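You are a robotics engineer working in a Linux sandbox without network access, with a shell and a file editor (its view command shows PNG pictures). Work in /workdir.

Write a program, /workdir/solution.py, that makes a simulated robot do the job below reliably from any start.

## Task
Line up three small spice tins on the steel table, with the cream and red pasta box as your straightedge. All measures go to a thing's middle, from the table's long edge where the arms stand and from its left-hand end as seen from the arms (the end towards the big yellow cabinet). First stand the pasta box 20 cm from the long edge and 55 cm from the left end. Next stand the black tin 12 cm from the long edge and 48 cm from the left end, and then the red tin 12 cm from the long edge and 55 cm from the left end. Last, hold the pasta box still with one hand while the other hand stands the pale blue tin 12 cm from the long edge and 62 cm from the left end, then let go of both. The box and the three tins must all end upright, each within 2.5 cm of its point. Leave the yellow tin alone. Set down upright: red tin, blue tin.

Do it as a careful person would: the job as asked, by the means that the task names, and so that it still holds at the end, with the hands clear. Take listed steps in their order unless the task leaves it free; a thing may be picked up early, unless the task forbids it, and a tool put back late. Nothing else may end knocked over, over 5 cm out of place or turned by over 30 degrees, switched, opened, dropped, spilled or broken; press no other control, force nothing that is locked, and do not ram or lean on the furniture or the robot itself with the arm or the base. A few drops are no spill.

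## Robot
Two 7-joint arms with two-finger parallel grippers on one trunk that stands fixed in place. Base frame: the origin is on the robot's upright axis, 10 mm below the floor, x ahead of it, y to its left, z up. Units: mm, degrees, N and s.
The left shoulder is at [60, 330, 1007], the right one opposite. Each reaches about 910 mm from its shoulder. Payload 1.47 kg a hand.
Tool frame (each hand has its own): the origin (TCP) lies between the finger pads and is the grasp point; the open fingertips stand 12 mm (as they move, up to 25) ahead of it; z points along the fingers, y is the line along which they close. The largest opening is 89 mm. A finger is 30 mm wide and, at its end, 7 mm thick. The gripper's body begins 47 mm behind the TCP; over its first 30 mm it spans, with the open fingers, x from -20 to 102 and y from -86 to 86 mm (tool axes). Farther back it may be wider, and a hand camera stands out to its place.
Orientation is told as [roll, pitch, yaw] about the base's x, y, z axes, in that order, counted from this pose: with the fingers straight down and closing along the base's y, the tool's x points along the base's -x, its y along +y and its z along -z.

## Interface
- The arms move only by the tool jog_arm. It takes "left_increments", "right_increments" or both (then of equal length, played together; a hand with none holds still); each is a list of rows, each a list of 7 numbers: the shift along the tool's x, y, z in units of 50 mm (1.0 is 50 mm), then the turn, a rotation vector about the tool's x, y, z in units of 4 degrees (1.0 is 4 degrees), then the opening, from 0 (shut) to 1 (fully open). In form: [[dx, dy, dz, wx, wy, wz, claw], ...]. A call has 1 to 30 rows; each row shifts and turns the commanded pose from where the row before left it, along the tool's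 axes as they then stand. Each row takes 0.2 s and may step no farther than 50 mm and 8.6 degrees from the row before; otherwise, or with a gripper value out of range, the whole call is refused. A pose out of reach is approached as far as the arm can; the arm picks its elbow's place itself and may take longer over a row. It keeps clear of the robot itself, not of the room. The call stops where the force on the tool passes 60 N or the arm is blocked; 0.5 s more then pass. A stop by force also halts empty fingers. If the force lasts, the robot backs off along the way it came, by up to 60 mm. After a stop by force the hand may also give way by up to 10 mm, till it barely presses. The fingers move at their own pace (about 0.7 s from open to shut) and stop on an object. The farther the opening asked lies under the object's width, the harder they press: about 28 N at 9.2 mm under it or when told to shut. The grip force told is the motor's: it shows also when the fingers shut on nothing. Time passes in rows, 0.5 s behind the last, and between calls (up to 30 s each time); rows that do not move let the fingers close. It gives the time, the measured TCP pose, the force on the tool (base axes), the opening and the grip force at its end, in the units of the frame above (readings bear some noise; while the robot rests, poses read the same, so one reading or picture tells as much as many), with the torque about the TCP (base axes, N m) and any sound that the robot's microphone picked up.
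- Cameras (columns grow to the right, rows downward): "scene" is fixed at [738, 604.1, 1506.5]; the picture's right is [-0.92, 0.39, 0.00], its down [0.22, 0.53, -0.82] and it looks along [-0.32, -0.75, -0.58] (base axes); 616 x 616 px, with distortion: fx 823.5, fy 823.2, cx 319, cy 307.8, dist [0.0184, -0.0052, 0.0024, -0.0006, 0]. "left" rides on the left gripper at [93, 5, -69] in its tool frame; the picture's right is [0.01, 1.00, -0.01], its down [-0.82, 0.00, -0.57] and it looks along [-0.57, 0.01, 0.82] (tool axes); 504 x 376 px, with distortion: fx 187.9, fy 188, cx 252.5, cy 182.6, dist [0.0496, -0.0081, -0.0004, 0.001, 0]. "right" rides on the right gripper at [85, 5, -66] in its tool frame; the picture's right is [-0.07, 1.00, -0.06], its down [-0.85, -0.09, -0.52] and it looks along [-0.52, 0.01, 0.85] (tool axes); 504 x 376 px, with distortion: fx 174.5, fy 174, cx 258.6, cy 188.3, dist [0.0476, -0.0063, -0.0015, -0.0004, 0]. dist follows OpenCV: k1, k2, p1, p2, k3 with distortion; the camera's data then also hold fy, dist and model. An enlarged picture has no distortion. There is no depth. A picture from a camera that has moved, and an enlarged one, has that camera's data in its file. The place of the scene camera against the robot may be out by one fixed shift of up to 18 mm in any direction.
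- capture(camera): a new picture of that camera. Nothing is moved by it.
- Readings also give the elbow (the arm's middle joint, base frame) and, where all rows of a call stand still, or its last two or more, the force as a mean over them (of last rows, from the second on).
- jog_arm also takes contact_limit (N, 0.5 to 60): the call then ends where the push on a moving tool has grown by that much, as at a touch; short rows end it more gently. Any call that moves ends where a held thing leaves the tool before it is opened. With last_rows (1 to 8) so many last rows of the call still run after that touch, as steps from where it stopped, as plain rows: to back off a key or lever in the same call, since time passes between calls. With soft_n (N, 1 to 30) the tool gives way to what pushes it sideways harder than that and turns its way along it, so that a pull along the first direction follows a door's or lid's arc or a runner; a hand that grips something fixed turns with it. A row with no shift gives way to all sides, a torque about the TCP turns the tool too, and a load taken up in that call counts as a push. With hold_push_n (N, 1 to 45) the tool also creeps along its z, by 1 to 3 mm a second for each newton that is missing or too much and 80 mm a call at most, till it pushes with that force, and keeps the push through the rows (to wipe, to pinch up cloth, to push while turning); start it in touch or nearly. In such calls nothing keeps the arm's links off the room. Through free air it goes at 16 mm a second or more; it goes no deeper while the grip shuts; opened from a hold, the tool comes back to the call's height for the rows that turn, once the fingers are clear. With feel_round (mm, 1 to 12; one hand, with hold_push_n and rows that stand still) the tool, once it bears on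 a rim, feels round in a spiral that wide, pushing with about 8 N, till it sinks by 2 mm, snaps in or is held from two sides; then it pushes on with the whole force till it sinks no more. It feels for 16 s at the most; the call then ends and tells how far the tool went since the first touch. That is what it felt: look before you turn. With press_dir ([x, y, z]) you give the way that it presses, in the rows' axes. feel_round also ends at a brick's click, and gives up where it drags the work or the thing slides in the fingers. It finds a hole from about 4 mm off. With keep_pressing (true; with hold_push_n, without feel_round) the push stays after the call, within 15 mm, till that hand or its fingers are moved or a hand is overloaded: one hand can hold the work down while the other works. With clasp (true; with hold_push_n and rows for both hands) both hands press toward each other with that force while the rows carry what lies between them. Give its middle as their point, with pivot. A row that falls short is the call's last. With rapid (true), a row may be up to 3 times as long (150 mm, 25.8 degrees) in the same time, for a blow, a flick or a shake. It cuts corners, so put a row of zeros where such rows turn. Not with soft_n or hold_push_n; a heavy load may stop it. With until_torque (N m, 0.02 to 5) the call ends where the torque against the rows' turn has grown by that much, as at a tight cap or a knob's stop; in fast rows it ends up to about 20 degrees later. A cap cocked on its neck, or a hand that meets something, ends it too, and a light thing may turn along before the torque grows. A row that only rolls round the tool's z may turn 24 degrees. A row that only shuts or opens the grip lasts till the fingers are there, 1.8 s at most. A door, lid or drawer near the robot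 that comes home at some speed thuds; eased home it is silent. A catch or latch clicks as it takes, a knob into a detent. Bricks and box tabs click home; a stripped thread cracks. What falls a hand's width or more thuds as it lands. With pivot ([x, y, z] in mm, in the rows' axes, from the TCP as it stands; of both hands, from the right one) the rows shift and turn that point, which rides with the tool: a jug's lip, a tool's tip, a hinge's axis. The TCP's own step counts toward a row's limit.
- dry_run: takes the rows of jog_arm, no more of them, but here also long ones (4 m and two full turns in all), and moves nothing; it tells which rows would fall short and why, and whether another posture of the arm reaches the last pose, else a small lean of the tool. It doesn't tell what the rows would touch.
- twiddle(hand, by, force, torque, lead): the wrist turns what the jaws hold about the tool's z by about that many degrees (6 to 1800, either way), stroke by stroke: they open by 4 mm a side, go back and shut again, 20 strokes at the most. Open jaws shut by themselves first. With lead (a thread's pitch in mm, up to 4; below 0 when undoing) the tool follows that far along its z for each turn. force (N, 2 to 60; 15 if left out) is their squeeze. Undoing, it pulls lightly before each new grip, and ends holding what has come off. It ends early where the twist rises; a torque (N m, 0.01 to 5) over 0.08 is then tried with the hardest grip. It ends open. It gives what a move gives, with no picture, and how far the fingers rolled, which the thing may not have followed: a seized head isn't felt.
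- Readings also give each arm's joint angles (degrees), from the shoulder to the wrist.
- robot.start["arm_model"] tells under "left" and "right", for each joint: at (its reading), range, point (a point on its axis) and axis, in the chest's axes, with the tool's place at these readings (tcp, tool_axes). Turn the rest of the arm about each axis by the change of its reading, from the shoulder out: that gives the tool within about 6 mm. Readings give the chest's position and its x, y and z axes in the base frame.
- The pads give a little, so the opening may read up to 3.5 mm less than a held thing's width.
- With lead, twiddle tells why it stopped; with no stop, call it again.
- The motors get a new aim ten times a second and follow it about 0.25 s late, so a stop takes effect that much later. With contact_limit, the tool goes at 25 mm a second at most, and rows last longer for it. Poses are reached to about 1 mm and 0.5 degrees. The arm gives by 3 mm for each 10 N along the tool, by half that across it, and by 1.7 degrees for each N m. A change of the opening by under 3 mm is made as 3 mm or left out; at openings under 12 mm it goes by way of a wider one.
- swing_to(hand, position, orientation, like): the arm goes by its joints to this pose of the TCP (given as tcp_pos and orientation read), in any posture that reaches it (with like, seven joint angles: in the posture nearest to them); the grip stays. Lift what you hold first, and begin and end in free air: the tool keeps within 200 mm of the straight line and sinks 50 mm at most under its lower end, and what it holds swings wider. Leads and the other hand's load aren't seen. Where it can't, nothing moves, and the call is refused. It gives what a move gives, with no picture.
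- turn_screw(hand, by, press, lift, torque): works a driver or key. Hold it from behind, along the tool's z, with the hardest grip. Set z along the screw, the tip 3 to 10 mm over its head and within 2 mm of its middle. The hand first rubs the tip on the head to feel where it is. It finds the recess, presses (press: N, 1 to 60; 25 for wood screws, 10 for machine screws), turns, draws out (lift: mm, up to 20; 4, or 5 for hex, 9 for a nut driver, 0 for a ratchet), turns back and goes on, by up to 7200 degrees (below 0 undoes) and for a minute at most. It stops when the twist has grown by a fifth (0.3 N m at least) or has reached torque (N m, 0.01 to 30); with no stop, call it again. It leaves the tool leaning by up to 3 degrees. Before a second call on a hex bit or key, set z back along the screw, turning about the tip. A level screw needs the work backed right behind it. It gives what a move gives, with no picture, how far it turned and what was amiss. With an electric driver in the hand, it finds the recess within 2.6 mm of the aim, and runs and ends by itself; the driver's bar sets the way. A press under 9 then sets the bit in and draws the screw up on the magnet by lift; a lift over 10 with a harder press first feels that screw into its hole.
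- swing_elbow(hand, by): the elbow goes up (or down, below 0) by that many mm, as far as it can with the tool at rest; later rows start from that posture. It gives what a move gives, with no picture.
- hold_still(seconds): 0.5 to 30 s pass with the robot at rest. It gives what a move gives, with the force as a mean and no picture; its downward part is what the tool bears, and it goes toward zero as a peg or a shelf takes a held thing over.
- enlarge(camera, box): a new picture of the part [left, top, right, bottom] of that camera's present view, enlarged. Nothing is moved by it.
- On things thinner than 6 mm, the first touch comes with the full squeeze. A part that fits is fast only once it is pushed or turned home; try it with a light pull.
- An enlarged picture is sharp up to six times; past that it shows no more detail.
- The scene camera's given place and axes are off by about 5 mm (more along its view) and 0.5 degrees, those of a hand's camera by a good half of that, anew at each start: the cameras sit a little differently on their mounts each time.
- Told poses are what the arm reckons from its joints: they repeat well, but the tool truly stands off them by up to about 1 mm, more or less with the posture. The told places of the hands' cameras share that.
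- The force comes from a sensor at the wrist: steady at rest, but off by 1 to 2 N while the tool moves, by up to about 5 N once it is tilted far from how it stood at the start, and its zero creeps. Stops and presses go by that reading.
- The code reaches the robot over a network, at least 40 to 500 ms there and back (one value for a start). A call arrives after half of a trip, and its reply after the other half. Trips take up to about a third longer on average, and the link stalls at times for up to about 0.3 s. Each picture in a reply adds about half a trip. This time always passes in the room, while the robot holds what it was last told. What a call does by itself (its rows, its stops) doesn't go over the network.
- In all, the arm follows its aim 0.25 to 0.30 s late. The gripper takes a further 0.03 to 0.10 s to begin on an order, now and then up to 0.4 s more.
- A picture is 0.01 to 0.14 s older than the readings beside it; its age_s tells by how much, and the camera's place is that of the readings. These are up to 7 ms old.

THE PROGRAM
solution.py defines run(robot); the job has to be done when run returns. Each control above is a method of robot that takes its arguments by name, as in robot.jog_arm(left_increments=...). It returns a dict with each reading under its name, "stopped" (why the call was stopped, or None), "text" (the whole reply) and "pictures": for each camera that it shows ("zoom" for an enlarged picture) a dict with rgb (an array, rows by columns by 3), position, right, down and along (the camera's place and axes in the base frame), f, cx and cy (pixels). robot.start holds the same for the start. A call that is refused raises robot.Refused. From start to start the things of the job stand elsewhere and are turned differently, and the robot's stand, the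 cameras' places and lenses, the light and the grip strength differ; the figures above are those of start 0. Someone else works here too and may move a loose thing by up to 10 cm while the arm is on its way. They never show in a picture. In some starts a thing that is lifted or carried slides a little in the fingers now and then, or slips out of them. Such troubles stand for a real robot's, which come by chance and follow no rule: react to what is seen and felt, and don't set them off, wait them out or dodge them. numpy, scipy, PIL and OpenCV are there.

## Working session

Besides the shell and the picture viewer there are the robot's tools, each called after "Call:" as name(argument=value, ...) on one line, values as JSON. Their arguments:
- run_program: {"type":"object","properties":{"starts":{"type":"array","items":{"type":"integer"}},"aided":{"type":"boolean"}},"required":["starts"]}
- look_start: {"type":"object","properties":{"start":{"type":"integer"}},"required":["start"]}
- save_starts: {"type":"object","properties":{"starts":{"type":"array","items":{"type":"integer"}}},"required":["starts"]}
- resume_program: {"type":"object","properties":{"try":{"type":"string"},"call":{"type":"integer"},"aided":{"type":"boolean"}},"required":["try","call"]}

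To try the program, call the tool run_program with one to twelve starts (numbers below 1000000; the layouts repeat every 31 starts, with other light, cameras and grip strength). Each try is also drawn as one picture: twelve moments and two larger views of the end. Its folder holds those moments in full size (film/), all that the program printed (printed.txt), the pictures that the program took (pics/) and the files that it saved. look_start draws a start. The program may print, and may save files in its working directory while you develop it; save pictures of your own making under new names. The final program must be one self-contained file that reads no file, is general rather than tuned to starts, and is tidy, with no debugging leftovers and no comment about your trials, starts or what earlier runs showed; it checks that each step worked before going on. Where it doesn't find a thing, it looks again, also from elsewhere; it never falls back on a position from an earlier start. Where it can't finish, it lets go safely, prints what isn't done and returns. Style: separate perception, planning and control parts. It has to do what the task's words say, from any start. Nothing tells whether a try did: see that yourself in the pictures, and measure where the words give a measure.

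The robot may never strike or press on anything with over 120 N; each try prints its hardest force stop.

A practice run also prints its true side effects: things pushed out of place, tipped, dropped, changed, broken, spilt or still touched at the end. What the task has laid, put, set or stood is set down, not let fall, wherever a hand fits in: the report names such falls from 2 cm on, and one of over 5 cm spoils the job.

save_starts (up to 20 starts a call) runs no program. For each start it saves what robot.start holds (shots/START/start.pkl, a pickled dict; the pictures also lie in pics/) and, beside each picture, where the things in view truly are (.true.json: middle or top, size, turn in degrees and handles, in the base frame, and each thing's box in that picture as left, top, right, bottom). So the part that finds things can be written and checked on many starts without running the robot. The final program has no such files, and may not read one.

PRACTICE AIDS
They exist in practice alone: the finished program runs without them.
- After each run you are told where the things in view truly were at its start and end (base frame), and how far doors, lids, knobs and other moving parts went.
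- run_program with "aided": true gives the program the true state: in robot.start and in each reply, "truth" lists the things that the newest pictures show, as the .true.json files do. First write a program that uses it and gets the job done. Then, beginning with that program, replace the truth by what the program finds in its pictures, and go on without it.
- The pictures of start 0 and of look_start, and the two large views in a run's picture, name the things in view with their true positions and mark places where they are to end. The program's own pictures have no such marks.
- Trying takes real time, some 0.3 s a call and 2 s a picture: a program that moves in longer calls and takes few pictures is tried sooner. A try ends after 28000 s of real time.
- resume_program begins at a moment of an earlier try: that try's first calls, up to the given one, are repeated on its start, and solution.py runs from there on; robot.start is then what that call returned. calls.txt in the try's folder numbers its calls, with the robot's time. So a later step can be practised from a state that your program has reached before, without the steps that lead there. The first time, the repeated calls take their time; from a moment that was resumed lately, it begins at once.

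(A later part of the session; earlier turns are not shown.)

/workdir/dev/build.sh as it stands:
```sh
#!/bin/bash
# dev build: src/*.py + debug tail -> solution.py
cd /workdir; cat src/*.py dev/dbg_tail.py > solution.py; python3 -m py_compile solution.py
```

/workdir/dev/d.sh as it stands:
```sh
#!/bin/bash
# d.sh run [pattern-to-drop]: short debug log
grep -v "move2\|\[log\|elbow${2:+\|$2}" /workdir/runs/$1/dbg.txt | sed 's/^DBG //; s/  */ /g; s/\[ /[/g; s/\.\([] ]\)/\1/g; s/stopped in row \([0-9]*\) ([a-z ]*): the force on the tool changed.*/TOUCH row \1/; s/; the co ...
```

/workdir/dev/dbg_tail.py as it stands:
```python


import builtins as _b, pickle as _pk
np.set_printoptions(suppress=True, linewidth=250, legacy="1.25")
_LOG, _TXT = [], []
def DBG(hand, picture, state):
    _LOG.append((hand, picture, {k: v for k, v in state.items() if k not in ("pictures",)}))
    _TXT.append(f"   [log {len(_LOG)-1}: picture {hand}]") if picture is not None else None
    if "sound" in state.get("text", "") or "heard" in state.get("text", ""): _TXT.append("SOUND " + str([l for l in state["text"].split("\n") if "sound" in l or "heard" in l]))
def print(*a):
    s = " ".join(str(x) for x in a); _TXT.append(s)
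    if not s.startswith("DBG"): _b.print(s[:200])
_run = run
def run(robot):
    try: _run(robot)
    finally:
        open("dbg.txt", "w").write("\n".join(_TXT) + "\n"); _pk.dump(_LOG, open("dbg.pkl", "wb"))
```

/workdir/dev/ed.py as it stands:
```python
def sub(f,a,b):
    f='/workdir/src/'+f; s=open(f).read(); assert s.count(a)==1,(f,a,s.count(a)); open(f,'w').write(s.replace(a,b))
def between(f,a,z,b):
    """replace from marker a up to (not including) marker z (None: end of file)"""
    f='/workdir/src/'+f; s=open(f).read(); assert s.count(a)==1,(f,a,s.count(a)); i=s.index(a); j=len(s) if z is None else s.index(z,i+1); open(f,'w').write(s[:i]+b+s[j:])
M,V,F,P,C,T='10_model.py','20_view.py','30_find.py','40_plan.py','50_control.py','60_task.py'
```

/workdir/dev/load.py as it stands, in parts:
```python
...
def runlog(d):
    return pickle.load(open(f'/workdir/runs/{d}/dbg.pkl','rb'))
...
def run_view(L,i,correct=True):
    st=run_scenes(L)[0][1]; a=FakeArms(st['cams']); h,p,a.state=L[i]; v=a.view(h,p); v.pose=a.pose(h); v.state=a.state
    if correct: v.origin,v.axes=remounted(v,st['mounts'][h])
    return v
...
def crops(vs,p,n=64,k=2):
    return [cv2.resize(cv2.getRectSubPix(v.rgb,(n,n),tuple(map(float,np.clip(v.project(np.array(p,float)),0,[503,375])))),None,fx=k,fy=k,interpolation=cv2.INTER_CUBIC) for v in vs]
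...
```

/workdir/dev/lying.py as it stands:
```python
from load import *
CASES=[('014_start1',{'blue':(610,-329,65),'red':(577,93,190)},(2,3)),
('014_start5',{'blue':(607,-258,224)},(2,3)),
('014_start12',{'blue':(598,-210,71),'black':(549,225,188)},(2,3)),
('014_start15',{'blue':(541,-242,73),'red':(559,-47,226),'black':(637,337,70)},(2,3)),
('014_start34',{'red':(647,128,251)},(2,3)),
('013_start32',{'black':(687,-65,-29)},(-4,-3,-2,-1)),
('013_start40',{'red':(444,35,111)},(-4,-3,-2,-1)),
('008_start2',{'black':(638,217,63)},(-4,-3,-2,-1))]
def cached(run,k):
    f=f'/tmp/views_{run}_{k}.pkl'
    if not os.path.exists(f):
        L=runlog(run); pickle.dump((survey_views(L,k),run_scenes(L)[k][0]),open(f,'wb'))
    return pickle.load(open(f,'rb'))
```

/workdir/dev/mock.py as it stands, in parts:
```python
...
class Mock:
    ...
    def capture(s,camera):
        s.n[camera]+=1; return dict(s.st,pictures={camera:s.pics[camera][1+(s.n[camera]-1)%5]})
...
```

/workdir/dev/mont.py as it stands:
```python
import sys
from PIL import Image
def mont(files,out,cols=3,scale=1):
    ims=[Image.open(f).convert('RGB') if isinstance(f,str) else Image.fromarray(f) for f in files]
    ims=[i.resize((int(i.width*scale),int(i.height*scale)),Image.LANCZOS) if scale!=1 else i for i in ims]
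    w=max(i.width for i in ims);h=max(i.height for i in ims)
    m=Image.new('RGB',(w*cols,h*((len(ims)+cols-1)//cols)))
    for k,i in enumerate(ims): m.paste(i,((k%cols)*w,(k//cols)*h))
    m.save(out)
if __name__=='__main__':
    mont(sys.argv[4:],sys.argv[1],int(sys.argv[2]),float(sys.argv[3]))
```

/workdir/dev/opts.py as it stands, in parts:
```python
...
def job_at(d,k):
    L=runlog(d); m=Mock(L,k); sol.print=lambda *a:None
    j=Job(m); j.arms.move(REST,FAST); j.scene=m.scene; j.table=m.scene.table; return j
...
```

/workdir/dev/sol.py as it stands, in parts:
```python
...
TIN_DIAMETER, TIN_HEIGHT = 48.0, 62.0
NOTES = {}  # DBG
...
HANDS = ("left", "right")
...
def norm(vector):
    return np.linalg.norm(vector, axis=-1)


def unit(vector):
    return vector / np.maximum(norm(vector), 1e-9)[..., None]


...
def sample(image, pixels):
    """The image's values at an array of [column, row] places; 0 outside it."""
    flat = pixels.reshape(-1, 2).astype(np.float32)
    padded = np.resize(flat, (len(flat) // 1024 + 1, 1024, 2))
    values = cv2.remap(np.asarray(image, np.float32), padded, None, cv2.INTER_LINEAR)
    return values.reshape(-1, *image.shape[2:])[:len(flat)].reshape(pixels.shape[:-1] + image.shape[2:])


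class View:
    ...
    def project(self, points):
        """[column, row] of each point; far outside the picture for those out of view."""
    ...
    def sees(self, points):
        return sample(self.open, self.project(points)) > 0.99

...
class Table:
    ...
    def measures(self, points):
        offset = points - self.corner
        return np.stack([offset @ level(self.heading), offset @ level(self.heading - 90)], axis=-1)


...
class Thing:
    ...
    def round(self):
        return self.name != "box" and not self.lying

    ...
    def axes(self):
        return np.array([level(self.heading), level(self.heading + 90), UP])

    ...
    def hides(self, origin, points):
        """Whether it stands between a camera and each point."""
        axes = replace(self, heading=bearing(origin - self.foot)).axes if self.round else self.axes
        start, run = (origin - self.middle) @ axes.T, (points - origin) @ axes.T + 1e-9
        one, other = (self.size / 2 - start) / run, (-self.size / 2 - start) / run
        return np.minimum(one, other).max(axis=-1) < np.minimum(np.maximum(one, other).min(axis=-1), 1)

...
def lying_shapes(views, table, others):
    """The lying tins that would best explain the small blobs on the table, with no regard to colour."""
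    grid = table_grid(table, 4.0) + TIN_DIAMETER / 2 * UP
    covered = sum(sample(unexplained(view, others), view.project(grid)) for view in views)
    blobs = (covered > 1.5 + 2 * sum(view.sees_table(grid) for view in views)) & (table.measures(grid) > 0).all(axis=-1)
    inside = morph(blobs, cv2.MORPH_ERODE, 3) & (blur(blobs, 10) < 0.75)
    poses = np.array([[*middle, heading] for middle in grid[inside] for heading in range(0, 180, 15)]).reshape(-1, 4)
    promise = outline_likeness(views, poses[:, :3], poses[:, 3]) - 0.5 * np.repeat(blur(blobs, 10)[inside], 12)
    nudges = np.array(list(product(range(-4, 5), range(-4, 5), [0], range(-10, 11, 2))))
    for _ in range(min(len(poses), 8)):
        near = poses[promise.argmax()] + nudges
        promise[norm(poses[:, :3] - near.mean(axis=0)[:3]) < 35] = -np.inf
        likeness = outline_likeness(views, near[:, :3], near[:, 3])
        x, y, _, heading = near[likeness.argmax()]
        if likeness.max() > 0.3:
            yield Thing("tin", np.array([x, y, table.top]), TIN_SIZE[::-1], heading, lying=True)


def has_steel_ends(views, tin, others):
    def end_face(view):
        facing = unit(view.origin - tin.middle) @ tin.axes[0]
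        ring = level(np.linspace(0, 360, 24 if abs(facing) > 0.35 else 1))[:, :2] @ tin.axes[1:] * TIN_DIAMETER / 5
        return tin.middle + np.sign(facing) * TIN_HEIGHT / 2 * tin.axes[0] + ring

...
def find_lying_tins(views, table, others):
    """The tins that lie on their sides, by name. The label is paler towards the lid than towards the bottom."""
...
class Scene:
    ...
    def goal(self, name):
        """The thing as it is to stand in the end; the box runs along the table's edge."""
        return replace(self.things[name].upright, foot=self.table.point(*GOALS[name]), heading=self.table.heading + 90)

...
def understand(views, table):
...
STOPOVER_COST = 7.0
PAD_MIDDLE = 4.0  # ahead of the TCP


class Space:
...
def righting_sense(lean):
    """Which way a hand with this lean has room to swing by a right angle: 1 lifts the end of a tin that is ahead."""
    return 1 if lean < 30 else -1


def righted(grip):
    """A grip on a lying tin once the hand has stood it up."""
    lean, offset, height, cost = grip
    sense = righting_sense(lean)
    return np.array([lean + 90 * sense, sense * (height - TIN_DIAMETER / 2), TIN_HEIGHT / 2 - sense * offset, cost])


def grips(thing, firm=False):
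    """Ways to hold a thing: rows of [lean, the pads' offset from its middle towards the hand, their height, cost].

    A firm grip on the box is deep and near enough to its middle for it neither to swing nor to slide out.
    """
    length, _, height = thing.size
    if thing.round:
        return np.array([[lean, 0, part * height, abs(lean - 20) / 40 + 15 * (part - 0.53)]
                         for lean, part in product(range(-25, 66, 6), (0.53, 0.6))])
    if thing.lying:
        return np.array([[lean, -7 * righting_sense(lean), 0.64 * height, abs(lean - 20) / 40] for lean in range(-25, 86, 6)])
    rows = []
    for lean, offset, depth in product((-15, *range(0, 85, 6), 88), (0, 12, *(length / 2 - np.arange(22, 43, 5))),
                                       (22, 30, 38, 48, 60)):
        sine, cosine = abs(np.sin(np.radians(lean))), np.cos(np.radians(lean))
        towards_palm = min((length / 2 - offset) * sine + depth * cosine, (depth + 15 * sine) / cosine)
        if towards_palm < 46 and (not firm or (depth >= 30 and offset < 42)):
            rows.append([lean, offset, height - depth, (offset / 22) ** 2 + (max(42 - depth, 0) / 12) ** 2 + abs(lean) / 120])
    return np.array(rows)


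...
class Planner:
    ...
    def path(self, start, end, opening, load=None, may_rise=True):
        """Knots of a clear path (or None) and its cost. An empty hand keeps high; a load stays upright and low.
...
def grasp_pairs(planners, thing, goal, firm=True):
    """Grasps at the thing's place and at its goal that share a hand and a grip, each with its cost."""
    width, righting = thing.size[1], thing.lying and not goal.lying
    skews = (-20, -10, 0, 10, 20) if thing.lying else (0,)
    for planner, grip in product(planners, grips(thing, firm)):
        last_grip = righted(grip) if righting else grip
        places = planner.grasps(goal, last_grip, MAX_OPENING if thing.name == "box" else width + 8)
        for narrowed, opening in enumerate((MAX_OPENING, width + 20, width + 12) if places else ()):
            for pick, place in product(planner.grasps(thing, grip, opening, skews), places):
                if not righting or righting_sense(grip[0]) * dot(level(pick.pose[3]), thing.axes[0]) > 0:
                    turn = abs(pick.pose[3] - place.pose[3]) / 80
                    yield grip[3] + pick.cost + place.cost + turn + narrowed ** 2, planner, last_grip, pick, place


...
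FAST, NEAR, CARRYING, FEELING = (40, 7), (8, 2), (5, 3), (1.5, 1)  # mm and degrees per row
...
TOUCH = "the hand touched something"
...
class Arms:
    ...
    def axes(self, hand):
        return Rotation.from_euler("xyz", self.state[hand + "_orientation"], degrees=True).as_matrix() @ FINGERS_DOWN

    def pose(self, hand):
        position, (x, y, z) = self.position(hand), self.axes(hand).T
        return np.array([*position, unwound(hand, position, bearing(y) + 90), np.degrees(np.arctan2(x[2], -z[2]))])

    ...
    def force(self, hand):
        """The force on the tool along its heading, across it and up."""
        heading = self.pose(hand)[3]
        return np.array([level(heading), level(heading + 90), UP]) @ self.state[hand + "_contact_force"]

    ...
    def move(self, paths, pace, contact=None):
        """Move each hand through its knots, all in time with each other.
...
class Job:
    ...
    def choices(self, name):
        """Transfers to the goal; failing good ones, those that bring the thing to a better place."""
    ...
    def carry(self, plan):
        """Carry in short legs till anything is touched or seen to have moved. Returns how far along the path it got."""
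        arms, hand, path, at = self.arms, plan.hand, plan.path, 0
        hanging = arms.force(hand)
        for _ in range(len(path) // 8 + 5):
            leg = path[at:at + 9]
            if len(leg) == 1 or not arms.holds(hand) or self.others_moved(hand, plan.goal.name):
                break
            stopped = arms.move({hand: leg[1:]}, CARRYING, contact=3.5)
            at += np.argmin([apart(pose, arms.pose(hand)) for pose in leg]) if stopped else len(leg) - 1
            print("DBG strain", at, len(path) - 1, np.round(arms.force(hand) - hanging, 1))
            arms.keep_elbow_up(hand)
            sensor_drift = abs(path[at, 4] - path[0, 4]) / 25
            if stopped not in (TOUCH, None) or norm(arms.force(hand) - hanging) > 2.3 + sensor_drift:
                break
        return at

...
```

```bash
cd /workdir/dev && python3 - <<'E'
from lying import *
np.set_printoptions(precision=2)
for run,n in (('014_start1','red'),('014_start12','black'),('014_start5','blue')):
    vs,sc=cached(run,2); others=list(sc.things.values())
    x,y,h=dict((c[0],c[1]) for c in CASES)[run][n]
    for tin in lying_shapes(vs,sc.table,others):
        if norm(tin.foot[:2]-(x,y))<20:
            print(run,sc.table.top,{k:t.foot[:2] for k,t in sc.things.items()})
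            for view in vs:
                facing = unit(view.origin - tin.middle) @ tin.axes[0]
                p=tin.middle + np.sign(facing) * TIN_HEIGHT / 2 * tin.axes[0]
                if n!='blue': print('  ',round(facing,2),view.sees(p[None]),any(o.hides(view.origin,p[None]) for o in others),sample(view.colour,view.project(p[None])))
E
```

```text
014_start1 897.5258017512105 {'box': array([677.79,  33.75]), 'black': array([652.22, 175.01]), 'yellow': array([ 762.76, -127.38])}
   -0.3 [ True] False [[-0.65  0.   -0.01]]
   -0.34 [False] False [[0. 0. 0.]]
   0.02 [ True] False [[-0.24  0.1   0.05]]
   -0.16 [False] False [[0. 0. 0.]]
   0.37 [False] False [[-1.48  0.07  0.07]]
   0.16 [ True] True [[-0.22  0.06  0.15]]
   0.09 [ True] False [[-0.24  0.02  0.01]]
   0.02 [ True] False [[-0.2   0.09  0.07]]
   -0.18 [ True] False [[-0.16  0.02  0.  ]]
   -0.35 [ True] False [[-0.35 -0.02 -0.03]]
014_start12 892.7580835143166 {'box': array([646.78, 253.97]), 'red': array([503.75, -40.55]), 'yellow': array([778.4 ,  32.76])}
   -0.29 [ True] False [[-0.95 -0.07 -0.04]]
   -0.31 [ True] False [[-0.82 -0.01 -0.02]]
   0.03 [ True] False [[-0.1   0.    0.01]]
   -0.14 [False] False [[0. 0. 0.]]
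   0.38 [ True] True [[-0.    0.06  0.14]]
   0.15 [ True] False [[-0.57  0.02  0.05]]
   0.1 [ True] False [[-0.26 -0.01 -0.  ]]
   0.02 [ True] False [[-0.1   0.01  0.  ]]
   -0.19 [ True] False [[-0.35  0.03  0.02]]
   -0.32 [ True] False [[-0.4  -0.02 -0.05]]
014_start5 892.4070871297021 {'box': array([672.81, 184.79]), 'yellow': array([765.94, -79.29]), 'red': array([533.91, 156.07]), 'black': array([562.82, 242.58])}
```

```bash
cd /workdir/dev && python3 - <<'E'
from ed import *
sub(F,'24 if abs(facing) > 0.35 else 1','24 if abs(facing) > 0.25 else 1')
sub(F,'if likeness.max() > 0.3:\n            yield','if likeness.max() > 0.36:\n            yield')
sub(P,'''        return np.array([[lean, -7 * righting_sense(lean), 0.64 * height, abs(lean - 20) / 40] for lean in range(-25, 86, 6)])''',
'''        return np.array([[lean, -7 * righting_sense(lean), 0.64 * height, abs(lean - 20) / 40] for lean in range(-37, 78, 6)])''')
sub(P,'''        last_grip = righted(grip) if righting else grip
''','''        last_grip = righted(grip) if righting else grip
        if righting and not LEANS_AT_TABLE[0] <= last_grip[0] <= LEANS_AT_TABLE[-1]:
            continue
''')
sub(P,'for lean in range(-37, 78, 6)])','for lean in LEANS_AT_TABLE])')
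sub(P,'''PAD_MIDDLE = 4.0  # ahead of the TCP
''','''PAD_MIDDLE = 4.0  # ahead of the TCP
LEANS_AT_TABLE = range(-37, 78, 6)  # with these the camera and the wrist clear the table round a tin
''')
sub(T,'''            stopped = arms.move({hand: leg[1:]}, CARRYING, contact=3.5)
''','''            # The force reading drifts as the hand tilts.
            stopped = arms.move({hand: leg[1:]}, CARRYING, contact=3.5 + np.ptp(leg[:, 4]) / 15)
''')
sub(T,'''            sensor_drift = abs(path[at, 4] - path[0, 4]) / 25
            if stopped not in (TOUCH, None) or norm(arms.force(hand) - hanging) > 2.3 + sensor_drift:''',
'''            if stopped not in (TOUCH, None) or norm(arms.force(hand) - hanging) > 2.3 + np.ptp(path[:at + 1, 4]) / 18:''')
E
cat opts.py; python3 - <<'E'
from lying import *
for run,tins,ks in CASES:
  for k in ks[:2]:
    vs,sc=cached(run,k); t=time.time()
    out=find_lying_tins(vs,sc.table,list(sc.things.values()))
    print(set(out)==set(tins),end=' ')
E
```

```text
"""opts.py run scene name [n]: list the first n choices"""
import sys; sys.path.insert(0,'/workdir/dev')
from mock import *
def job_at(d,k):
    L=runlog(d); m=Mock(L,k); sol.print=lambda *a:None
    j=Job(m); j.arms.move(REST,FAST); j.scene=m.scene; j.table=m.scene.table; return j
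def parts(p,pose,load=None,op=89):
    pose=np.atleast_2d(pose); arm,slack=arm_posture(p.hand,pose); sp=riding(pose,hand_spheres(op,p.camera))
    return f"slack {slack.min():.0f} hand {p.space.gap(sp).min():.0f} arm {p.space.gap(arm).min():.0f}"
if __name__=='__main__':
    j=job_at(sys.argv[1],int(sys.argv[2])); t0=time.time()
    for plan in islice(j.choices(sys.argv[3]),int(sys.argv[4]) if sys.argv[4:] else 4):
        p=j.planner(plan.hand,plan.goal.name,plan.hold.pose if plan.hold else None)
        print(round(time.time()-t0),plan.goal.name, plan.hand, round(plan.cost, 1), *NOTES[plan.path.tobytes()], np.round(plan.pick.pose), round(plan.pick.opening), np.round(plan.place.pose), "rise", round(plan.path[:, 2].max() - plan.pick.pose[2]), *(["hold", np.round(plan.hold.pose)] if plan.hold else []),'|',parts(p,plan.pick.pose,op=plan.pick.opening),'|',parts(p,plan.place.pose,op=plan.place.opening))
True True True True True True True True True True True True True True True True 
```

```bash
cd /workdir/dev && cat > lieplan.py <<'E'
from opts import *
from lying import CASES,cached
for run,tins,ks in CASES:
    if sys.argv[1:] and run not in sys.argv[1:]: continue
    j=job_at(run,ks[0]); vs,sc=cached(run,ks[0]); j.scene=understand(vs,sc.table)
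    for n in tins:
        if n=='blue':  # put the box at its goal
            j.scene.things['box']=j.scene.goal('box')
        t0=time.time(); print(run,n,np.round(sc.table.measures(j.scene.things[n].foot)),round(j.scene.things[n].heading))
        for plan in islice(j.choices(n),2):
            print('   ',round(time.time()-t0), plan.hand, round(plan.cost, 1), NOTES[plan.path.tobytes()][0], np.round(plan.pick.pose), round(plan.pick.opening), np.round(plan.place.pose), 'lying' if plan.goal.lying else 'up', np.round(sc.table.measures(plan.goal.foot)), "rise", round(plan.path[:, 2].max() - plan.pick.pose[2]), 'hold' if plan.hold else '')
        print('    took',round(time.time()-t0))
E
timeout 560 python3 lieplan.py
```

```text
014_start1 blue [166. 691.] 66
    38 right 15.2 [4.2 0.7 2.8 0.4] [ 604. -339.  932. -114.   -1.] 89 [ 571. -426.  932.  -96.   -1.] lying [140. 780.] rise 30 
    38 right 15.3 [4.2 0.7 2.8 0.2] [ 604. -339.  932. -114.   -1.] 89 [ 579. -356.  932.  -96.   -1.] lying [140. 710.] rise 30 
    took 38
014_start1 red [ 89. 273.] 189
    6 right 8.0 [4.7 0.5 1.1 3.3] [564.  89. 929.   9.  77.] 89 [ 570. -183.  939.  142.  -13.] up [120. 550.] rise 40 
    10 right 8.4 [4.8 0.5 0.9 3.6] [564.  89. 929.   9.  77.] 89 [ 569. -186.  939.  165.  -13.] up [120. 550.] rise 40 
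    took 10
014_start5 blue [163. 666.] 225
    5 right 6.6 [4.  0.8 1.2 2.6] [ 598. -271.  927. -135.  -13.] 89 [ 555. -211.  931.  -37.   77.] up [120. 620.] rise 34 hold
    5 right 6.6 [3.5 0.8 0.5 3.1] [ 598. -271.  927. -135.  -13.] 89 [ 553. -213.  931.  -23.   77.] up [120. 620.] rise 34 hold
    took 5
014_start12 blue [154. 667.] 69
    40 right 16.5 [4.6 0.8 2.9 0.4] [ 593. -222.  927. -111.   -7.] 89 [ 584. -266.  927.  -87.   -7.] lying [140. 710.] rise 30 
    40 right 18.3 [5.1 0.6 3.3 0.5] [ 593. -222.  927. -111.  -13.] 89 [ 577. -263.  927. -147.  -13.] lying [140. 710.] rise 30 
    took 40
014_start12 black [132. 227.] 189
    3 right 11.2 [7.  0.4 3.  4.2] [541. 222. 924.   9.  77.] 89 [545. -31. 935. 188. -13.] up [120. 480.] rise 40 
    5 left 11.6 [7.  1.  2.4 4.6] [541. 222. 924.   9.  77.] 89 [ 545.  -32.  935. -165.  -13.] up [120. 480.] rise 40 
    took 5
014_start15 blue [ 88. 682.] 71
    4 right 4.6 [3.3 1.2 0.9 1.3] [ 542. -237.  921.   71.  -13.] 89 [ 565. -191.  926.   45.   77.] up [120. 620.] rise 34 hold
    5 right 5.3 [4.1 1.2 1.9 1.3] [ 542. -237.  921.   71.  -13.] 89 [ 567. -193.  926.   60.   77.] up [120. 620.] rise 34 hold
    took 5
014_start15 red [104. 487.] 227
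    5 right 7.6 [5.4 2.3 0.6 2.3] [ 552.  -56.  921. -133.  -19.] 89 [ 563. -111.  926.  -15.   71.] up [120. 550.] rise 35 
    6 right 8.1 [5.7 1.9 1.1 2.4] [550. -58. 919.  47.  71.] 89 [ 565. -111.  928.  165.  -19.] up [120. 550.] rise 40 
    took 6
014_start15 black [179.  96.] 73
    took 12
014_start34 red [156. 335.] 251
    2 left 3.3 [1.8 0.5 0.4 1.5] [641. 117. 934.  71.  53.] 89 [617. -81. 942.  82. -37.] up [120. 550.] rise 38 
    3 left 3.4 [2.  0.5 0.4 1.4] [ 641.  119.  935. -109.  -13.] 89 [615. -79. 940. -90.  77.] up [120. 550.] rise 34 
    took 3
013_start32 black [218. 420.] 332
    24 right 20.8 [9.2 4.8 2.9 0.7] [681. -64. 933. 132. -13.] 89 [610. -62. 933.  84. -13.] lying [140. 430.] rise 30 
    24 left 21.0 [9.2 5.4 3.1 0.8] [693. -70. 933. -48.  23.] 89 [623.  64. 933. -96.  23.] lying [140. 290.] rise 30 
    took 24
013_start40 red [ 39. 364.] 111
    3 right 6.9 [3.8 0.5 1.7 3.1] [440.  43. 933. 111. -13.] 89 [ 518. -159.  937.   53.   77.] up [120. 550.] rise 34 
    6 right 7.9 [4.2 0.5 2.1 3.7] [440.  43. 933. 111. -19.] 89 [ 519. -160.  938.   60.   71.] up [120. 550.] rise 35 
    took 6
008_start2 black [185. 241.] 64
    2 left 5.0 [3.  1.1 0.3 2. ] [639. 219. 933.  64. -13.] 89 [551. -25. 937.   7.  77.] up [120. 480.] rise 34 
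    3 left 4.9 [3.1 1.1 0.7 1.8] [639. 219. 933.  64. -13.] 89 [553. -29. 937.  30.  77.] up [120. 480.] rise 34 
    took 3
```

```bash
cd /workdir && python3 - <<'E'
s=open('dev/dbg_tail.py').read()
s=s.replace('''def run(robot):
    try:''','''def run(robot):
    robot.start.setdefault("pictures", {})
    for h in HANDS:
        if h not in robot.start["pictures"]: robot.start["pictures"][h] = robot.capture(camera=h)["pictures"][h]
    try:''')
open('dev/dbg_tail.py','w').write(s)
E
dev/build.sh; for s in 1 12 15; do tail -3 runs/014_start$s/calls.txt | cut -c1-150; done
```

```text
147 236.1 s capture
148 236.2 s capture
149 239.2 s jog_arm
158 310.1 s capture
159 313.7 s jog_arm
160 316.8 s swing_to
173 303.9 s capture
174 304.3 s capture
175 307.5 s jog_arm
```

Call:
resume_program(try="014_start15", call=175)

```text
start 15: the program ran to its end; ended at 2701 s after 1023 calls; force stops 0; side effects: anice tipped; peperoncino tipped; picture: runs/015_start15/film.png
truly, at the start (base frame, mm): pasta box middle [622.0, 183.0, 985.0], turned 89.0 degrees; sorting table edge top [581.0, -262.0, 890.0], turned 89.0 degrees; pepper tin middle [529.0, 233.0, 921.0], turned -49.0 degrees; chilli powder tin middle [497.0, 42.0, 921.0], turned -9.0 degrees; aniseed tin middle [534.0, -319.0, 921.0], turned -65.0 degrees
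truly, at the end (base frame, mm): pasta box middle [654.0, -114.0, 985.0], turned 89.0 degrees; sorting table edge top [581.0, -262.0, 890.0], turned 89.0 degrees; pepper tin middle [575.0, -46.0, 921.0], turned -111.0 degrees; chilli powder tin middle [657.0, 75.0, 913.0], turned -1.0 degrees; aniseed tin middle [541.0, -242.0, 914.0], turned -17.0 degrees
Not done: the red tin was not seen standing at its place.
Not done: the pale blue tin was not seen standing at its place.
```

Call:
resume_program(try="014_start1", call=149)

```text
start 1: the program ran to its end; ended at 832 s after 335 calls; force stops 0; side effects: none; picture: runs/016_start1/film.png
truly, at the start (base frame, mm): pasta box middle [679.0, 36.0, 992.0], turned 84.0 degrees; sorting table edge top [572.0, -336.0, 899.0], turned 84.0 degrees; pepper tin middle [654.0, 176.0, 930.0], turned 157.0 degrees; chilli powder tin middle [515.0, 22.0, 930.0], turned -28.0 degrees; aniseed tin middle [576.0, -332.0, 930.0], turned -44.0 degrees
truly, at the end (base frame, mm): pasta box middle [656.0, -194.0, 992.0], turned 84.0 degrees; sorting table edge top [572.0, -336.0, 899.0], turned 84.0 degrees; pepper tin middle [586.0, -118.0, 930.0], turned 157.0 degrees; chilli powder tin middle [578.0, -188.0, 930.0], turned 143.0 degrees; aniseed tin middle [570.0, -258.0, 930.0], turned -83.0 degrees
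Looking again: the pasta box was held up on its way and set down
```

Call:
resume_program(try="014_start12", call=160)

```text
start 12: the program ran to its end; ended at 1330 s after 486 calls; force stops 0; side effects: none; picture: runs/017_start12/film.png
truly, at the start (base frame, mm): pasta box middle [647.0, 256.0, 990.0], turned 93.0 degrees; sorting table edge top [573.0, -247.0, 893.0], turned 93.0 degrees; pepper tin middle [504.0, 128.0, 924.0], turned 79.0 degrees; chilli powder tin middle [483.0, 48.0, 924.0], turned -145.0 degrees; aniseed tin middle [641.0, -224.0, 924.0], turned -13.0 degrees
truly, at the end (base frame, mm): pasta box middle [637.0, -90.0, 990.0], turned 93.0 degrees; sorting table edge top [573.0, -247.0, 893.0], turned 93.0 degrees; pepper tin middle [553.0, -31.0, 924.0], turned -119.0 degrees; chilli powder tin middle [557.0, -101.0, 924.0], turned -109.0 degrees; aniseed tin middle [563.0, -162.0, 924.0], turned -14.0 degrees
Looking again: the black tin slipped out of the fingers
Looking again: the hand did not get round the black tin
Looking again: the black tin was held up on its way and set down
Looking again: the black tin was held up on its way and set down
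```

```bash
cd /workdir && W=210 dev/d.sh 015_start15 'move\|strain\|fingers\|confirm' | head -30; echo; W=170 dev/d.sh 017_start12 'confirm' | awk '/plan black/{f=1} f' | head -80
```

```text
scene [461.1 435.7 889.6] -0.76 red [560 -52] [62 48 48] 227 blue [539 -248] [62 48 48] 73 black [639 338] [62 48 48] 67 box [623 180] [132 58 188] 89 yellow [758 -38] done set()
plan box left 5.4 [4.2 0.8 0.8 1.3] offset 29 depth 48 [623 213 1030 -91 88] 89 [654 -84 1030 -91 88] rise 30
scene [461.1 435.7 889.6] -0.76 red [561 -50] [62 48 48] 227 black [639 338] [62 48 48] 67 blue [540 -249] [62 48 48] 71 box [655 -117] [133 60 187] 89 yellow [758 -38] done {'box'}
plan red left 8.9 [7.9 3.6 3.1 1.1] offset -7 depth 17 [565 -45 924 27 5] 89 [656 80 924 89 5] rise 30
scene [461.1 435.7 889.6] -0.76 red [658 70] [62 48 48] 268 black [639 337] [62 48 48] 67 blue [541 -243] [62 48 48] 75 box [655 -117] [134 60 187] 89 yellow [758 -38] done {'box'}
plan black left 4.7 [2.4 0.4 0.4 2.3] offset 7 depth 24 [642 345 924 67 -13] 89 [564 -46 929 0 77] rise 34
scene [461.1 435.7 889.6] -0.76 red [659 69] [62 48 48] 268 blue [539 -247] [62 48 48] 73 box [655 -117] [133 59 187] 89 yellow [758 -38] black [576 -50] done {'black', 'box'}
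plan red left 18.7 [3.7 0.6 3.1 0 ] offset -7 depth 17 [659 64 924 -92 23] 89 [656 68 924 -91 23] rise 30
scene [461.1 435.7 889.6] -0.76 red [657 75] [62 48 48] 270 blue [539 -248] [62 48 48] 73 box [655 -117] [133 59 188] 89 yellow [758 -38] black [577 -50] done {'black', 'box'}
plan red left 18.4 [3.7 0.5 3.1 0 ] offset -7 depth 17 [657 70 924 -90 23] 89 [656 68 924 -91 23] rise 30
scene [461.1 435.7 889.6] -0.76 red [657 70] [62 48 48] 270 blue [541 -245] [62 48 48] 73 box [655 -117] [134 60 187] 89 black [576 -50] yellow [758 -38] done {'black', 'box'}
plan red left 18.6 [3.7 0.6 3.1 0 ] offset -7 depth 17 [657 65 924 -90 23] 89 [656 68 924 -91 23] rise 30
scene [461.1 435.7 889.6] -0.76 red [657 75] [62 48 48] 270 blue [541 -243] [62 48 48] 75 box [655 -117] [133 60 187] 89 yellow [758 -38] black [576 -50] done {'black', 'box'}
plan red left 18.6 [3.7 0.5 3.1 0 ] offset -7 depth 17 [657 70 924 -90 23] 89 [656 68 924 -91 23] rise 30
scene [461.1 435.7 889.6] -0.76 red [647 74] [62 48 48] 268 blue [541 -247] [62 48 48] 75 box [655 -117] [133 59 187] 89 yellow [758 -38] black [576 -50] done {'black', 'box'}
plan red left 18.6 [3.7 0.5 3.1 0 ] offset -7 depth 17 [647 69 924 -92 23] 89 [656 68 924 -91 23] rise 30
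scene [461.1 435.7 889.6] -0.76 red [666 71] [62 48 48] 268 blue [540 -248] [62 48 48] 75 box [655 -117] [133 59 187] 89 black [576 -50] yellow [758 -38] done {'black', 'box'}
plan red left 18.7 [3.7 0.6 3.1 0 ] offset -7 depth 17 [666 66 924 -92 23] 89 [656 68 924 -91 23] rise 30
scene [461.1 435.7 889.6] -0.76 red [657 75] [62 48 48] 270 blue [541 -244] [62 48 48] 75 box [655 -117] [133 59 187] 89 yellow [757 -38] black [576 -50] done {'black', 'box'}
plan red left 18.6 [3.7 0.5 3.1 0 ] offset -7 depth 17 [657 70 924 -90 23] 89 [656 68 924 -91 23] rise 30
scene [461.1 435.7 889.6] -0.76 red [658 74] [62 48 48] 268 blue [541 -243] [62 48 48] 75 box [655 -117] [133 59 187] 89 yellow [758 -38] black [576 -50] done {'black', 'box'}
plan red left 18.6 [3.7 0.5 3.1 0 ] offset -7 depth 17 [658 69 924 -92 23] 89 [656 68 924 -91 23] rise 30
scene [461.1 435.7 889.6] -0.76 red [658 68] [62 48 48] 270 blue [540 -247] [62 48 48] 73 box [655 -117] [133 59 187] 89 black [576 -50] yellow [758 -38] done {'black', 'box'}
plan red left 18.7 [3.8 0.6 3.1 0 ] offset -7 depth 17 [658 63 924 -90 23] 89 [656 68 924 -91 23] rise 30
scene [461.1 435.7 889.6] -0.76 red [656 73] [62 48 48] 270 blue [541 -243] [62 48 48] 73 box [655 -117] [133 59 188] 89 yellow [758 -38] black [576 -50] done {'black', 'box'}
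plan red left 18.6 [3.7 0.5 3.1 0 ] offset -7 depth 17 [656 68 924 -90 23] 89 [656 68 924 -91 23] rise 30
scene [461.1 435.7 889.6] -0.76 red [660 75] [62 48 48] 268 blue [542 -245] [62 48 48] 73 box [655 -117] [133 59 188] 89 yellow [758 -38] black [577 -50] done {'black', 'box'}
plan red left 18.4 [3.7 0.5 3.1 0 ] offset -7 depth 17 [660 70 924 -92 23] 89 [656 68 924 -91 23] rise 30
scene [461.1 435.7 889.6] -0.76 red [652 68] [62 48 48] 270 blue [541 -243] [62 48 48] 75 box [655 -118] [133 59 187] 89 yellow [758 -38] black [576 -50] done {'black', 'box'}
plan red left 18.7 [3.7 0.6 3.1 0 ] offset -7 depth 17 [652 63 924 -90 23] 89 [656 68 924 -91 23] rise 30

plan black right 10.9 [6.8 0.3 2.8 4.1] offset -7 depth 24 [541 222 927 7 77] 89 [545 -32 937 187 -13] rise 40
move 478.7 right [409 -328 1320 -7 35] [0 0.6 -0.4 0 -0.3] [0.3, 0.1, -0.5] 88.4 0.0 [29 -39 -10 104 -21 82 22] 
move 481.4 right [425 -190 1297 -18 42] [0.3 -0.9 0.2 0 0.4] [0.0, -0.1, -0.2] 88.4 0.0 [24 -30 10 105 -27 78 51] 
move 483.4 right [457 -58 1268 -22 59] [0.1 -0.9 0.3 -0.1 0.1] [0.3, 0.1, 0.3] 88.4 0.1 [18 -16 33 102 -49 75 80] 
move 485.3 right [489 64 1207 -15 69] [-0.2 -0.4 -1 -0.2 -0.1] [0.1, -0.2, -0.4] 88.4 0.1 [22 6 45 97 -75 80 98] 
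move 487.3 right [517 156 1110 -5 75] [-0.6 0.8 -0 0.3 0 ] [-0.1, 0.3, -0.3] 88.4 0.0 [29 23 43 96 -96 76 110] 
move 490.6 right [541 222 986 7 77] [0.5 0.3 -1.2 -0.1 -0.1] [0.1, 0.0, -0.3] 88.4 0.0 [40 37 28 92 -111 64 122] 
move 496.1 right [541 222 927 7 77] [-0.4 -0.1 1.4 -0 0 ] [-0.4, -0.8, 2.8] 88.4 0.0 [42 42 26 93 -115 66 128] 
fingers 497.9 right 36.0 46.9 23.7 [1.0, 0.4, 1.5] [0.02, 0.03, 0.03] 
move 500.2 right [541 222 957 7 77] [-0.9 -0.7 -0.5 0 0.1] [0.0, 0.2, -0.8] 46.9 23.9 [41 39 27 93 -113 65 125] 
move 503.9 right [528 187 957 20 52] [3.2 10.2 -0.2 -3.5 6.6] [-0.1, 0.2, -0.1] 35.6 0.3 [28 30 32 99 -98 42 108] stopped in row 8 (right hand): the held thing left the t
strain 6 72 [-0.1 0 0.7]
fingers 506.2 right 56.0 55.7 0.0 [0.1, -0.1, -0.5] [0.05, -0.03, 0.04] 
move 509.1 right [532 197 1022 16 59] [-0.8 -0.1 0.5 0 0 ] [0.3, -0.5, -0.4] 55.7 0.0 [27 25 34 97 -89 42 99] 
Looking again: the black tin slipped out of the fingers
move 513.1 right [506 133 1162 -2 46] [0.4 1.2 -0.7 0.3 0.1] [0.1, -0.4, -0.6] 55.7 0.1 [27 18 39 81 -55 71 77] 
move 515.2 right [473 3 1235 -6 41] [-0.7 0.4 -0.2 -0.3 -0.1] [0.1, -0.1, 0.0] 55.7 0.1 [16 -7 33 93 -31 70 61] 
move 517.4 right [443 -149 1289 -9 40] [-0.1 -0.5 0.6 -0.1 0.3] [0.2, -0.1, -0.5] 55.7 0.2 [14 -28 17 104 -18 72 42] 
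move 519.5 right [426 -310 1320 -11 36] [-0.1 0.3 0.2 0.2 0.1] [0.3, 0.1, -0.1] 55.7 0.1 [13 -35 -1 103 -14 78 22] 
move 521.8 right [400 -470 1340 0 35] [0.4 1 -0.5 0.1 -0.1] [-0.1, -0.1, -0.6] 55.7 0.0 [18 -36 -24 95 -10 84 -9] 
scene [408.1 442.2 895.2] 2.98 black [529 194] [62 48 48] 193 blue [598 -216] [62 48 48] 69 box [637 -92] [134 57 193] 92 red [504 -42] yellow [779 32] done {'box'}
plan black left 10.6 [6.5 0.5 2.4 4.1] offset -7 depth 24 [519 191 927 13 77] 89 [546 -33 937 -165 -13] rise 40
move 574.4 left [421 358 1287 14 41] [-0.5 0.8 -1.2 -0 0.1] [0.0, -0.1, -0.7] 88.9 0.0 [-38 -48 18 117 18 68 -7] 
move 577.8 left [456 271 1208 28 55] [-0.1 0.6 0.3 -0 -0.1] [-0.3, -0.1, -0.5] 88.9 0.0 [-31 -56 36 136 4 44 31] 
move 582.5 left [490 213 1114 25 73] [0.3 -0.8 1.1 0.2 0.2] [0.1, 0.0, -1.2] 88.9 0.1 [-4 -36 31 146 -72 38 105] 
move 585.9 left [519 191 986 13 77] [0.2 -0.6 -0.7 -0.4 0.2] [0.2, -0.5, -0.9] 88.9 0.0 [11 -14 21 151 -118 47 146] 
move 591.5 left [519 191 927 13 77] [-0.2 0.4 1.3 0.1 -0.1] [0.3, 0.1, -1.0] 88.9 0.1 [12 -4 22 152 -122 56 154] TOUCH row 9
move 595.1 left [519 191 986 13 77] [0.1 -0.6 -0.9 0.2 0 ] [0.1, -0.2, -0.9] 88.9 0.0 [11 -14 21 151 -116 48 145] 
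Looking again: the hand did not get round the black tin
move 598.3 left [476 214 1107 24 66] [0.3 1 0.7 -0.1 -0.2] [0.2, -0.3, -0.9] 88.9 0.0 [16 -35 15 146 -69 45 98] 
move 600.2 left [447 264 1220 26 54] [-0.7 -0.6 -0.6 0.1 0.1] [0.1, -0.2, -0.9] 88.9 0.0 [23 -41 5 131 -44 61 66] 
move 602.2 left [412 348 1311 17 42] [0.1 0.7 -0.6 -0.2 -0.2] [-0.2, -0.1, -1.1] 88.9 0.1 [30 -44 -10 111 -31 77 34] 
move 604.1 left [400 470 1340 0 35] [-1.3 -0.2 0.3 0.2 0.6] [-0.1, -0.3, -0.9] 88.9 0.0 [39 -44 -29 94 -26 88 3] 
scene [408.1 442.2 895.2] 2.98 black [529 194] [62 48 48] 195 blue [597 -216] [62 48 48] 69 box [637 -92] [133 57 192] 92 red [504 -42] yellow [779 32] done {'box'}
plan black left 10.6 [6.5 0.4 2.4 4.2] offset -7 depth 24 [519 191 927 15 77] 89 [546 -33 937 -165 -13] rise 40
plan black right 11.5 [7.1 0.5 3 4.4] offset -7 depth 24 [519 191 927 15 77] 89 [545 -32 937 187 -13] rise 40
plan black left 11.7 [7.6 0.7 3.5 4.1] offset -7 depth 24 [519 191 928 15 65] 89 [545 -33 937 -165 -25] rise 39
move 647.8 left [429 376 1277 18 36] [-0 -0.2 -0.2 -0.1 -0 ] [-0.1, 0.3, -1.3] 88.9 0.0 [-84 -58 29 109 48 91 -28] 
move 651.9 left [443 275 1203 28 36] [-0.1 -0.9 1 0.1 -0 ] [0.1, 0.4, -0.6] 88.9 0.1 [-25 -43 29 122 3 65 30] 
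move 655.5 left [475 212 1103 24 52] [-0.2 -1 0 0.1 -0.1] [0.0, 0.1, -1.0] 88.9 0.1 [-5 -38 30 142 -31 39 68] 
move 658.9 left [519 191 987 15 65] [-0.3 -0.1 -0.2 -0.2 -0.1] [0.0, -0.2, -1.1] 88.9 0.1 [-2 -18 28 147 -100 31 128] 
move 664.5 left [519 191 928 15 65] [0.8 0.1 0 -0.1 0.3] [0.1, 0.2, -0.7] 88.9 0.1 [-1 -8 30 148 -111 40 142] 
fingers 666.2 left 36.0 46.4 24.2 [0.4, 0.1, -0.6] [0.02, -0.06, -0.01] 
move 668.5 left [519 191 958 15 65] [-0.3 0 -0.5 0.3 -0.2] [0.1, 0.3, -2.0] 46.4 24.3 [-1 -13 29 147 -105 35 135] 
move 673.3 left [515 188 958 13 33] [-0.1 0.2 0.1 0.2 0 ] [0.0, 0.3, -1.4] 46.4 24.3 [9 -13 12 142 -36 27 64] 
strain 8 81 [-0.1 0 0.6]
move 678.0 left [510 185 958 10 2] [-0.1 -1.1 0.5 -0.3 0.1] [0.2, 0.0, -1.4] 46.4 23.6 [15 0 3 119 -1 60 29] 
strain 16 81 [0 -0.3 0.6]
move 682.7 left [511 187 958 4 -25] [1.1 1 -1 -0 -0.2] [-0.2, 0.0, -1.3] 46.4 24.0 [11 21 3 90 7 93 17] 
strain 24 81 [-0.4 -0.2 0.7]
move 687.2 left [534 215 958 -24 -25] [-0.7 -0.1 0.8 -0 -0 ] [-0.5, 0.3, -0.7] 46.4 24.1 [12 25 5 84 -5 96 -7] 
strain 32 81 [-0.8 -0.2 1.3]
move 690.3 left [554 231 958 -53 -25] [-14.7 -11.1 1.2 23.4 -0 ] [0.2, 0.5, -0.2] 46.4 23.9 [12 26 6 83 -8 96 -11] TOUCH row 4
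strain 33 81 [-0.2 0.3 1.8]
move 693.6 left [554 226 958 -56 -25] [-7.4 1.8 0.9 17.9 -0 ] [-0.3, 0.5, -0.4] 46.4 23.9 [12 26 6 83 -11 95 -19] TOUCH row 5
strain 36 81 [-0.7 -0.1 1.6]
move 696.8 left [553 211 958 -67 -25] [-1.9 22.4 1 20.1 -0 ] [0.2, -0.1, -0.9] 46.4 24.3 [11 25 7 85 -14 93 -26] TOUCH row 4
strain 38 81 [0 -0.2 1.1]
move 699.5 left [553 202 958 -74 -25] [0.3 33.2 0.9 25.6 -0 ] [-0.2, -0.2, -0.8] 46.4 23.7 [11 25 7 85 -15 93 -27] TOUCH row 2
strain 39 81 [-0.2 -0.5 1.2]
move 702.6 left [553 197 958 -77 -25] [2.1 33 0.8 23.3 -0 ] [-0.1, 0.2, 0.0] 46.4 23.5 [12 24 8 86 -17 92 -31] TOUCH row 4
strain 40 81 [-0.4 -0.2 2 ]
move 705.6 left [554 192 958 -81 -25] [0.2 31 0.9 22.2 -0 ] [-0.3, 0.3, -0.6] 46.4 24.3 [12 23 9 87 -18 90 -34] TOUCH row 4
strain 42 81 [-0.6 -0.4 1.4]
move 709.0 left [556 182 958 -87 -25] [-2.6 27.6 1 19.8 -0 ] [-0.2, -0.3, -0.5] 46.4 24.2 [13 22 11 90 -21 88 -39] TOUCH row 5
strain 44 81 [0 -0.6 1.5]
move 712.0 left [558 172 958 -94 -25] [-4.1 32.6 0.9 22 -0 ] [-0.1, 0.7, -0.5] 46.4 23.5 [14 21 11 91 -22 86 -42] TOUCH row 4
strain 46 81 [-0.9 -0.1 1.5]
move 715.0 left [560 162 958 -101 -25] [-6.3 35.1 1 23.8 -0 ] [0.0, 0.2, -0.6] 46.4 23.8 [14 20 12 92 -24 85 -46] TOUCH row 4
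strain 47 81 [-0.4 -0.2 1.4]
move 718.3 left [561 157 958 -104 -25] [-6.7 28.1 0.9 19.8 -0.1] [-0.2, -0.1, -0.7] 46.4 24.1 [15 19 13 94 -25 82 -50] TOUCH row 5
strain 49 81 [-0.1 -0.5 1.3]
move 721.3 left [563 147 958 -111 -25] [-7 33.1 0.9 21.8 -0.1] [-0.1, -0.1, -0.4] 46.4 24.1 [15 19 14 96 -27 80 -53] TOUCH row 4
strain 51 81 [-0.1 -0.4 1.6]
move 723.5 left [556 182 958 -87 -25] [-0.4 -0.5 0.9 0.1 -0 ] [-0.1, -0.6, 1.7] 46.4 23.3 [15 19 14 95 -26 81 -52] 
move 725.2 left [556 182 929 -87 -25] [0.1 -0 29.7 0.1 -0.1] [0.1, 0.1, -0.2] 46.4 23.9 [15 19 14 95 -26 81 -52] TOUCH row 4
fingers 726.7 left 56.0 55.7 0.0 [0.1, 0.1, -1.0] [0.05, 0.0, 0.01] 
move 729.5 left [556 182 1022 -87 -25] [-0.7 0.3 0.4 0.1 0 ] [0.2, 0.2, -0.9] 55.7 0.0 [15 17 14 87 -25 90 -55] 
Looking again: the black tin was held up on its way and set down
move 732.7 left [523 232 1141 -75 -14] [-0.2 0.5 -0.3 0.1 0.1] [0.2, 0.1, -0.6] 55.7 0.0 [9 7 11 79 -13 101 -57] 
```

```bash
cd /workdir && grep "^DBG move \(59[01]\|69[0-9]\|70[0-5]\)\." runs/017_start12/dbg.txt | sed 's/.*stopped/stopped/' | cut -c1-220; for r in 011 012 013; do for d in runs/${r}_*; do echo -n "$(grep -B1 'DBG strain' $d/dbg.txt | grep -c 'force on the tool changed')/$(grep -c 'DBG strain' $d/dbg.txt) "; done; echo; done; W=170 dev/d.sh 017_start12 'confirm' | awk '/move 732.7/{f=1} f' | grep "plan\|strain\|TOUCH\|Look" | head -50
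```

```text
stopped in row 9 (left hand): the force on the tool changed by as much as was asked; the commanded pose now lies on the row's line, as far along as the tool got
stopped in row 4 (left hand): the force on the tool changed by as much as was asked; the commanded pose now lies on the row's line, as far along as the tool got
stopped in row 5 (left hand): the force on the tool changed by as much as was asked; the commanded pose now lies on the row's line, as far along as the tool got
stopped in row 4 (left hand): the force on the tool changed by as much as was asked; the commanded pose now lies on the row's line, as far along as the tool got
stopped in row 2 (left hand): the force on the tool changed by as much as was asked; the commanded pose now lies on the row's line, as far along as the tool got
stopped in row 4 (left hand): the force on the tool changed by as much as was asked; the commanded pose now lies on the row's line, as far along as the tool got
stopped in row 4 (left hand): the force on the tool changed by as much as was asked; the commanded pose now lies on the row's line, as far along as the tool got
0/18 0/14 0/17 0/22 0/14 0/12 
0/12 0/17 2/17 0/14 0/16 0/15 0/21 3/16 0/20 0/21 0/18 1/16 
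0/21 0/6 2/19 0/18 2/14 1/12 1/10 2/17 1/15 0/13 0/20 3/20 
plan black left 7.2 [5.7 0.6 2.5 1.5] offset 0 depth 25 [554 195 936 -128 -25] 89 [551 -31 936 -165 -25] rise 30
strain 8 26 [0.2 -0.2 0 ]
strain 16 26 [0.5 -0 -0.2]
move 814.3 left [560 -16 966 -164 -25] [-14 48.3 0.4 8.1 0.2] [-0.3, -0.3, -0.3] 46.4 24.1 [14 13 27 108 -35 55 -98] TOUCH row 7
strain 19 26 [0.6 0.3 1.3]
move 817.5 left [551 -31 966 -165 -25] [-2.7 52.8 0.6 7.6 -0 ] [-0.2, 0.1, -0.1] 46.4 23.2 [14 14 28 106 -36 55 -98] TOUCH row 4
strain 20 26 [0.4 0 1.5]
move 820.5 left [551 -31 966 -165 -25] [-1.5 44.4 0.5 5.8 0.1] [-0.4, -0.7, 1.5] 46.4 23.7 [15 15 28 105 -36 55 -99] TOUCH row 4
strain 21 26 [0.9 0.7 3.1]
move 824.7 left [549 18 928 -157 -25] [0.7 -0.3 38.5 -0.6 -0.4] [0.3, 0.2, 0.2] 46.4 24.0 [15 14 28 105 -36 55 -98] TOUCH row 4
Looking again: the black tin was held up on its way and set down
plan black left 7.7 [7.1 2.3 2.5 0.6] offset 0 depth 25 [552 16 936 -158 -25] 89 [551 -31 936 -165 -25] rise 30
strain 7 7 [0.3 -0.2 0 ]
move 914.9 left [551 -31 928 -165 -25] [-0.4 -0.9 27.2 -0 0.1] [-0.2, 0.1, -0.2] 46.4 24.2 [18 21 28 100 -39 55 -100] TOUCH row 11
plan red left 8.6 [7.5 0.9 5 1.2] offset 0 depth 29 [502 -42 932 -165 -25] 89 [555 -102 932 -128 -25] rise 30
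strain 8 19 [-0.3 -0.4 -0.2]
strain 16 19 [-0 -0.1 0.3]
strain 19 19 [-0 0 0.1]
move 1014.0 left [555 -102 924 -128 -25] [-0.4 -0.6 7.9 0.1 0.3] [0.0, -0.5, -0.1] 46.9 24.2 [36 48 26 57 -42 88 -66] TOUCH row 25
plan blue right 18.0 [4.5 0.7 2.8 0.3] offset -7 depth 17 [594 -223 930 -111 -7] 89 [585 -267 930 -87 -7] rise 30
strain 8 8 [-0.6 0.2 0.5]
move 1141.7 right [585 -267 922 -87 -7] [-0.1 -0.4 8.3 0 -0.3] [-0.3, 0.0, 0.1] 48.0 23.5 [30 14 -28 107 16 61 81] TOUCH row 25
plan blue right 7.2 [5.7 3.1 1.3 1.5] offset 7 depth 24 [575 -252 930 96 -13] 89 [555 -180 934 60 77] rise 34 hold [635 -44 1029 -88 66]
strain 8 33 [-0.3 -0.3 0 ]
strain 16 33 [-0.4 -0.3 0.1]
strain 24 33 [-0.5 -0.1 0 ]
strain 32 33 [-0.6 -0.4 0 ]
strain 33 33 [-0.3 -0.3 0.1]
move 1269.8 right [555 -180 926 60 77] [0.1 -0.5 2.5 -0 -0.1] [-0.5, -0.2, 0.2] 46.4 23.5 [-17 8 13 138 104 63 -147] TOUCH row 27
```

```bash
cd /workdir/dev && grep -n "picture\|move \(690\|699\|712\|721\|725\|817\|820\|914\)\." ../runs/017_start12/dbg.txt | grep -A2 "move" | cut -c1-60; python3 - <<'E'
from load import *
L=runlog('017_start12')
ims=[]
for t in (690.3,712.0,817.5):
    idx=[i for i,e in enumerate(L) if e[1] is not None and abs(e[2].get('t',0)-t)<0.05]
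    for i in idx:
        v=run_view(L,i)
        ims.append(v.rgb if v.hand=='left' else cv2.resize(crops([v],v.state['left_tcp_pos'],150,1)[0],(376,376),interpolation=cv2.INTER_CUBIC))
mont(ims,'/workdir/dev/m0.png',2)
E
```

```text
218:DBG move 690.3 left [554. 231. 958. -53. -25.] [-14.7 -1
220:   [log 180: picture left]
221:   [log 181: picture right]
--
230:DBG move 699.5 left [553. 202. 958. -74. -25.] [ 0.3 33.
232:   [log 189: picture left]
233:   [log 190: picture right]
--
246:DBG move 712.0 left [558. 172. 958. -94. -25.] [-4.1 32.
248:   [log 201: picture left]
249:   [log 202: picture right]
--
258:DBG move 721.3 left [ 563.  147.  958. -111.  -25.] [-7.
260:   [log 210: picture left]
262:DBG move 725.2 left [556. 182. 929. -87. -25.] [ 0.1 -0.
272:   [log 220: picture left]
273:   [log 221: picture right]
--
320:DBG move 817.5 left [ 551.  -31.  966. -165.  -25.] [-2.
322:   [log 262: picture left]
323:   [log 263: picture right]
324:DBG move 820.5 left [ 551.  -31.  966. -165.  -25.] [-1.
326:   [log 265: picture left]
339:   [log 276: picture left]
--
380:DBG move 914.9 left [ 551.  -31.  928. -165.  -25.] [-0.
390:   [log 320: picture left]
391:   [log 321: picture right]
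```

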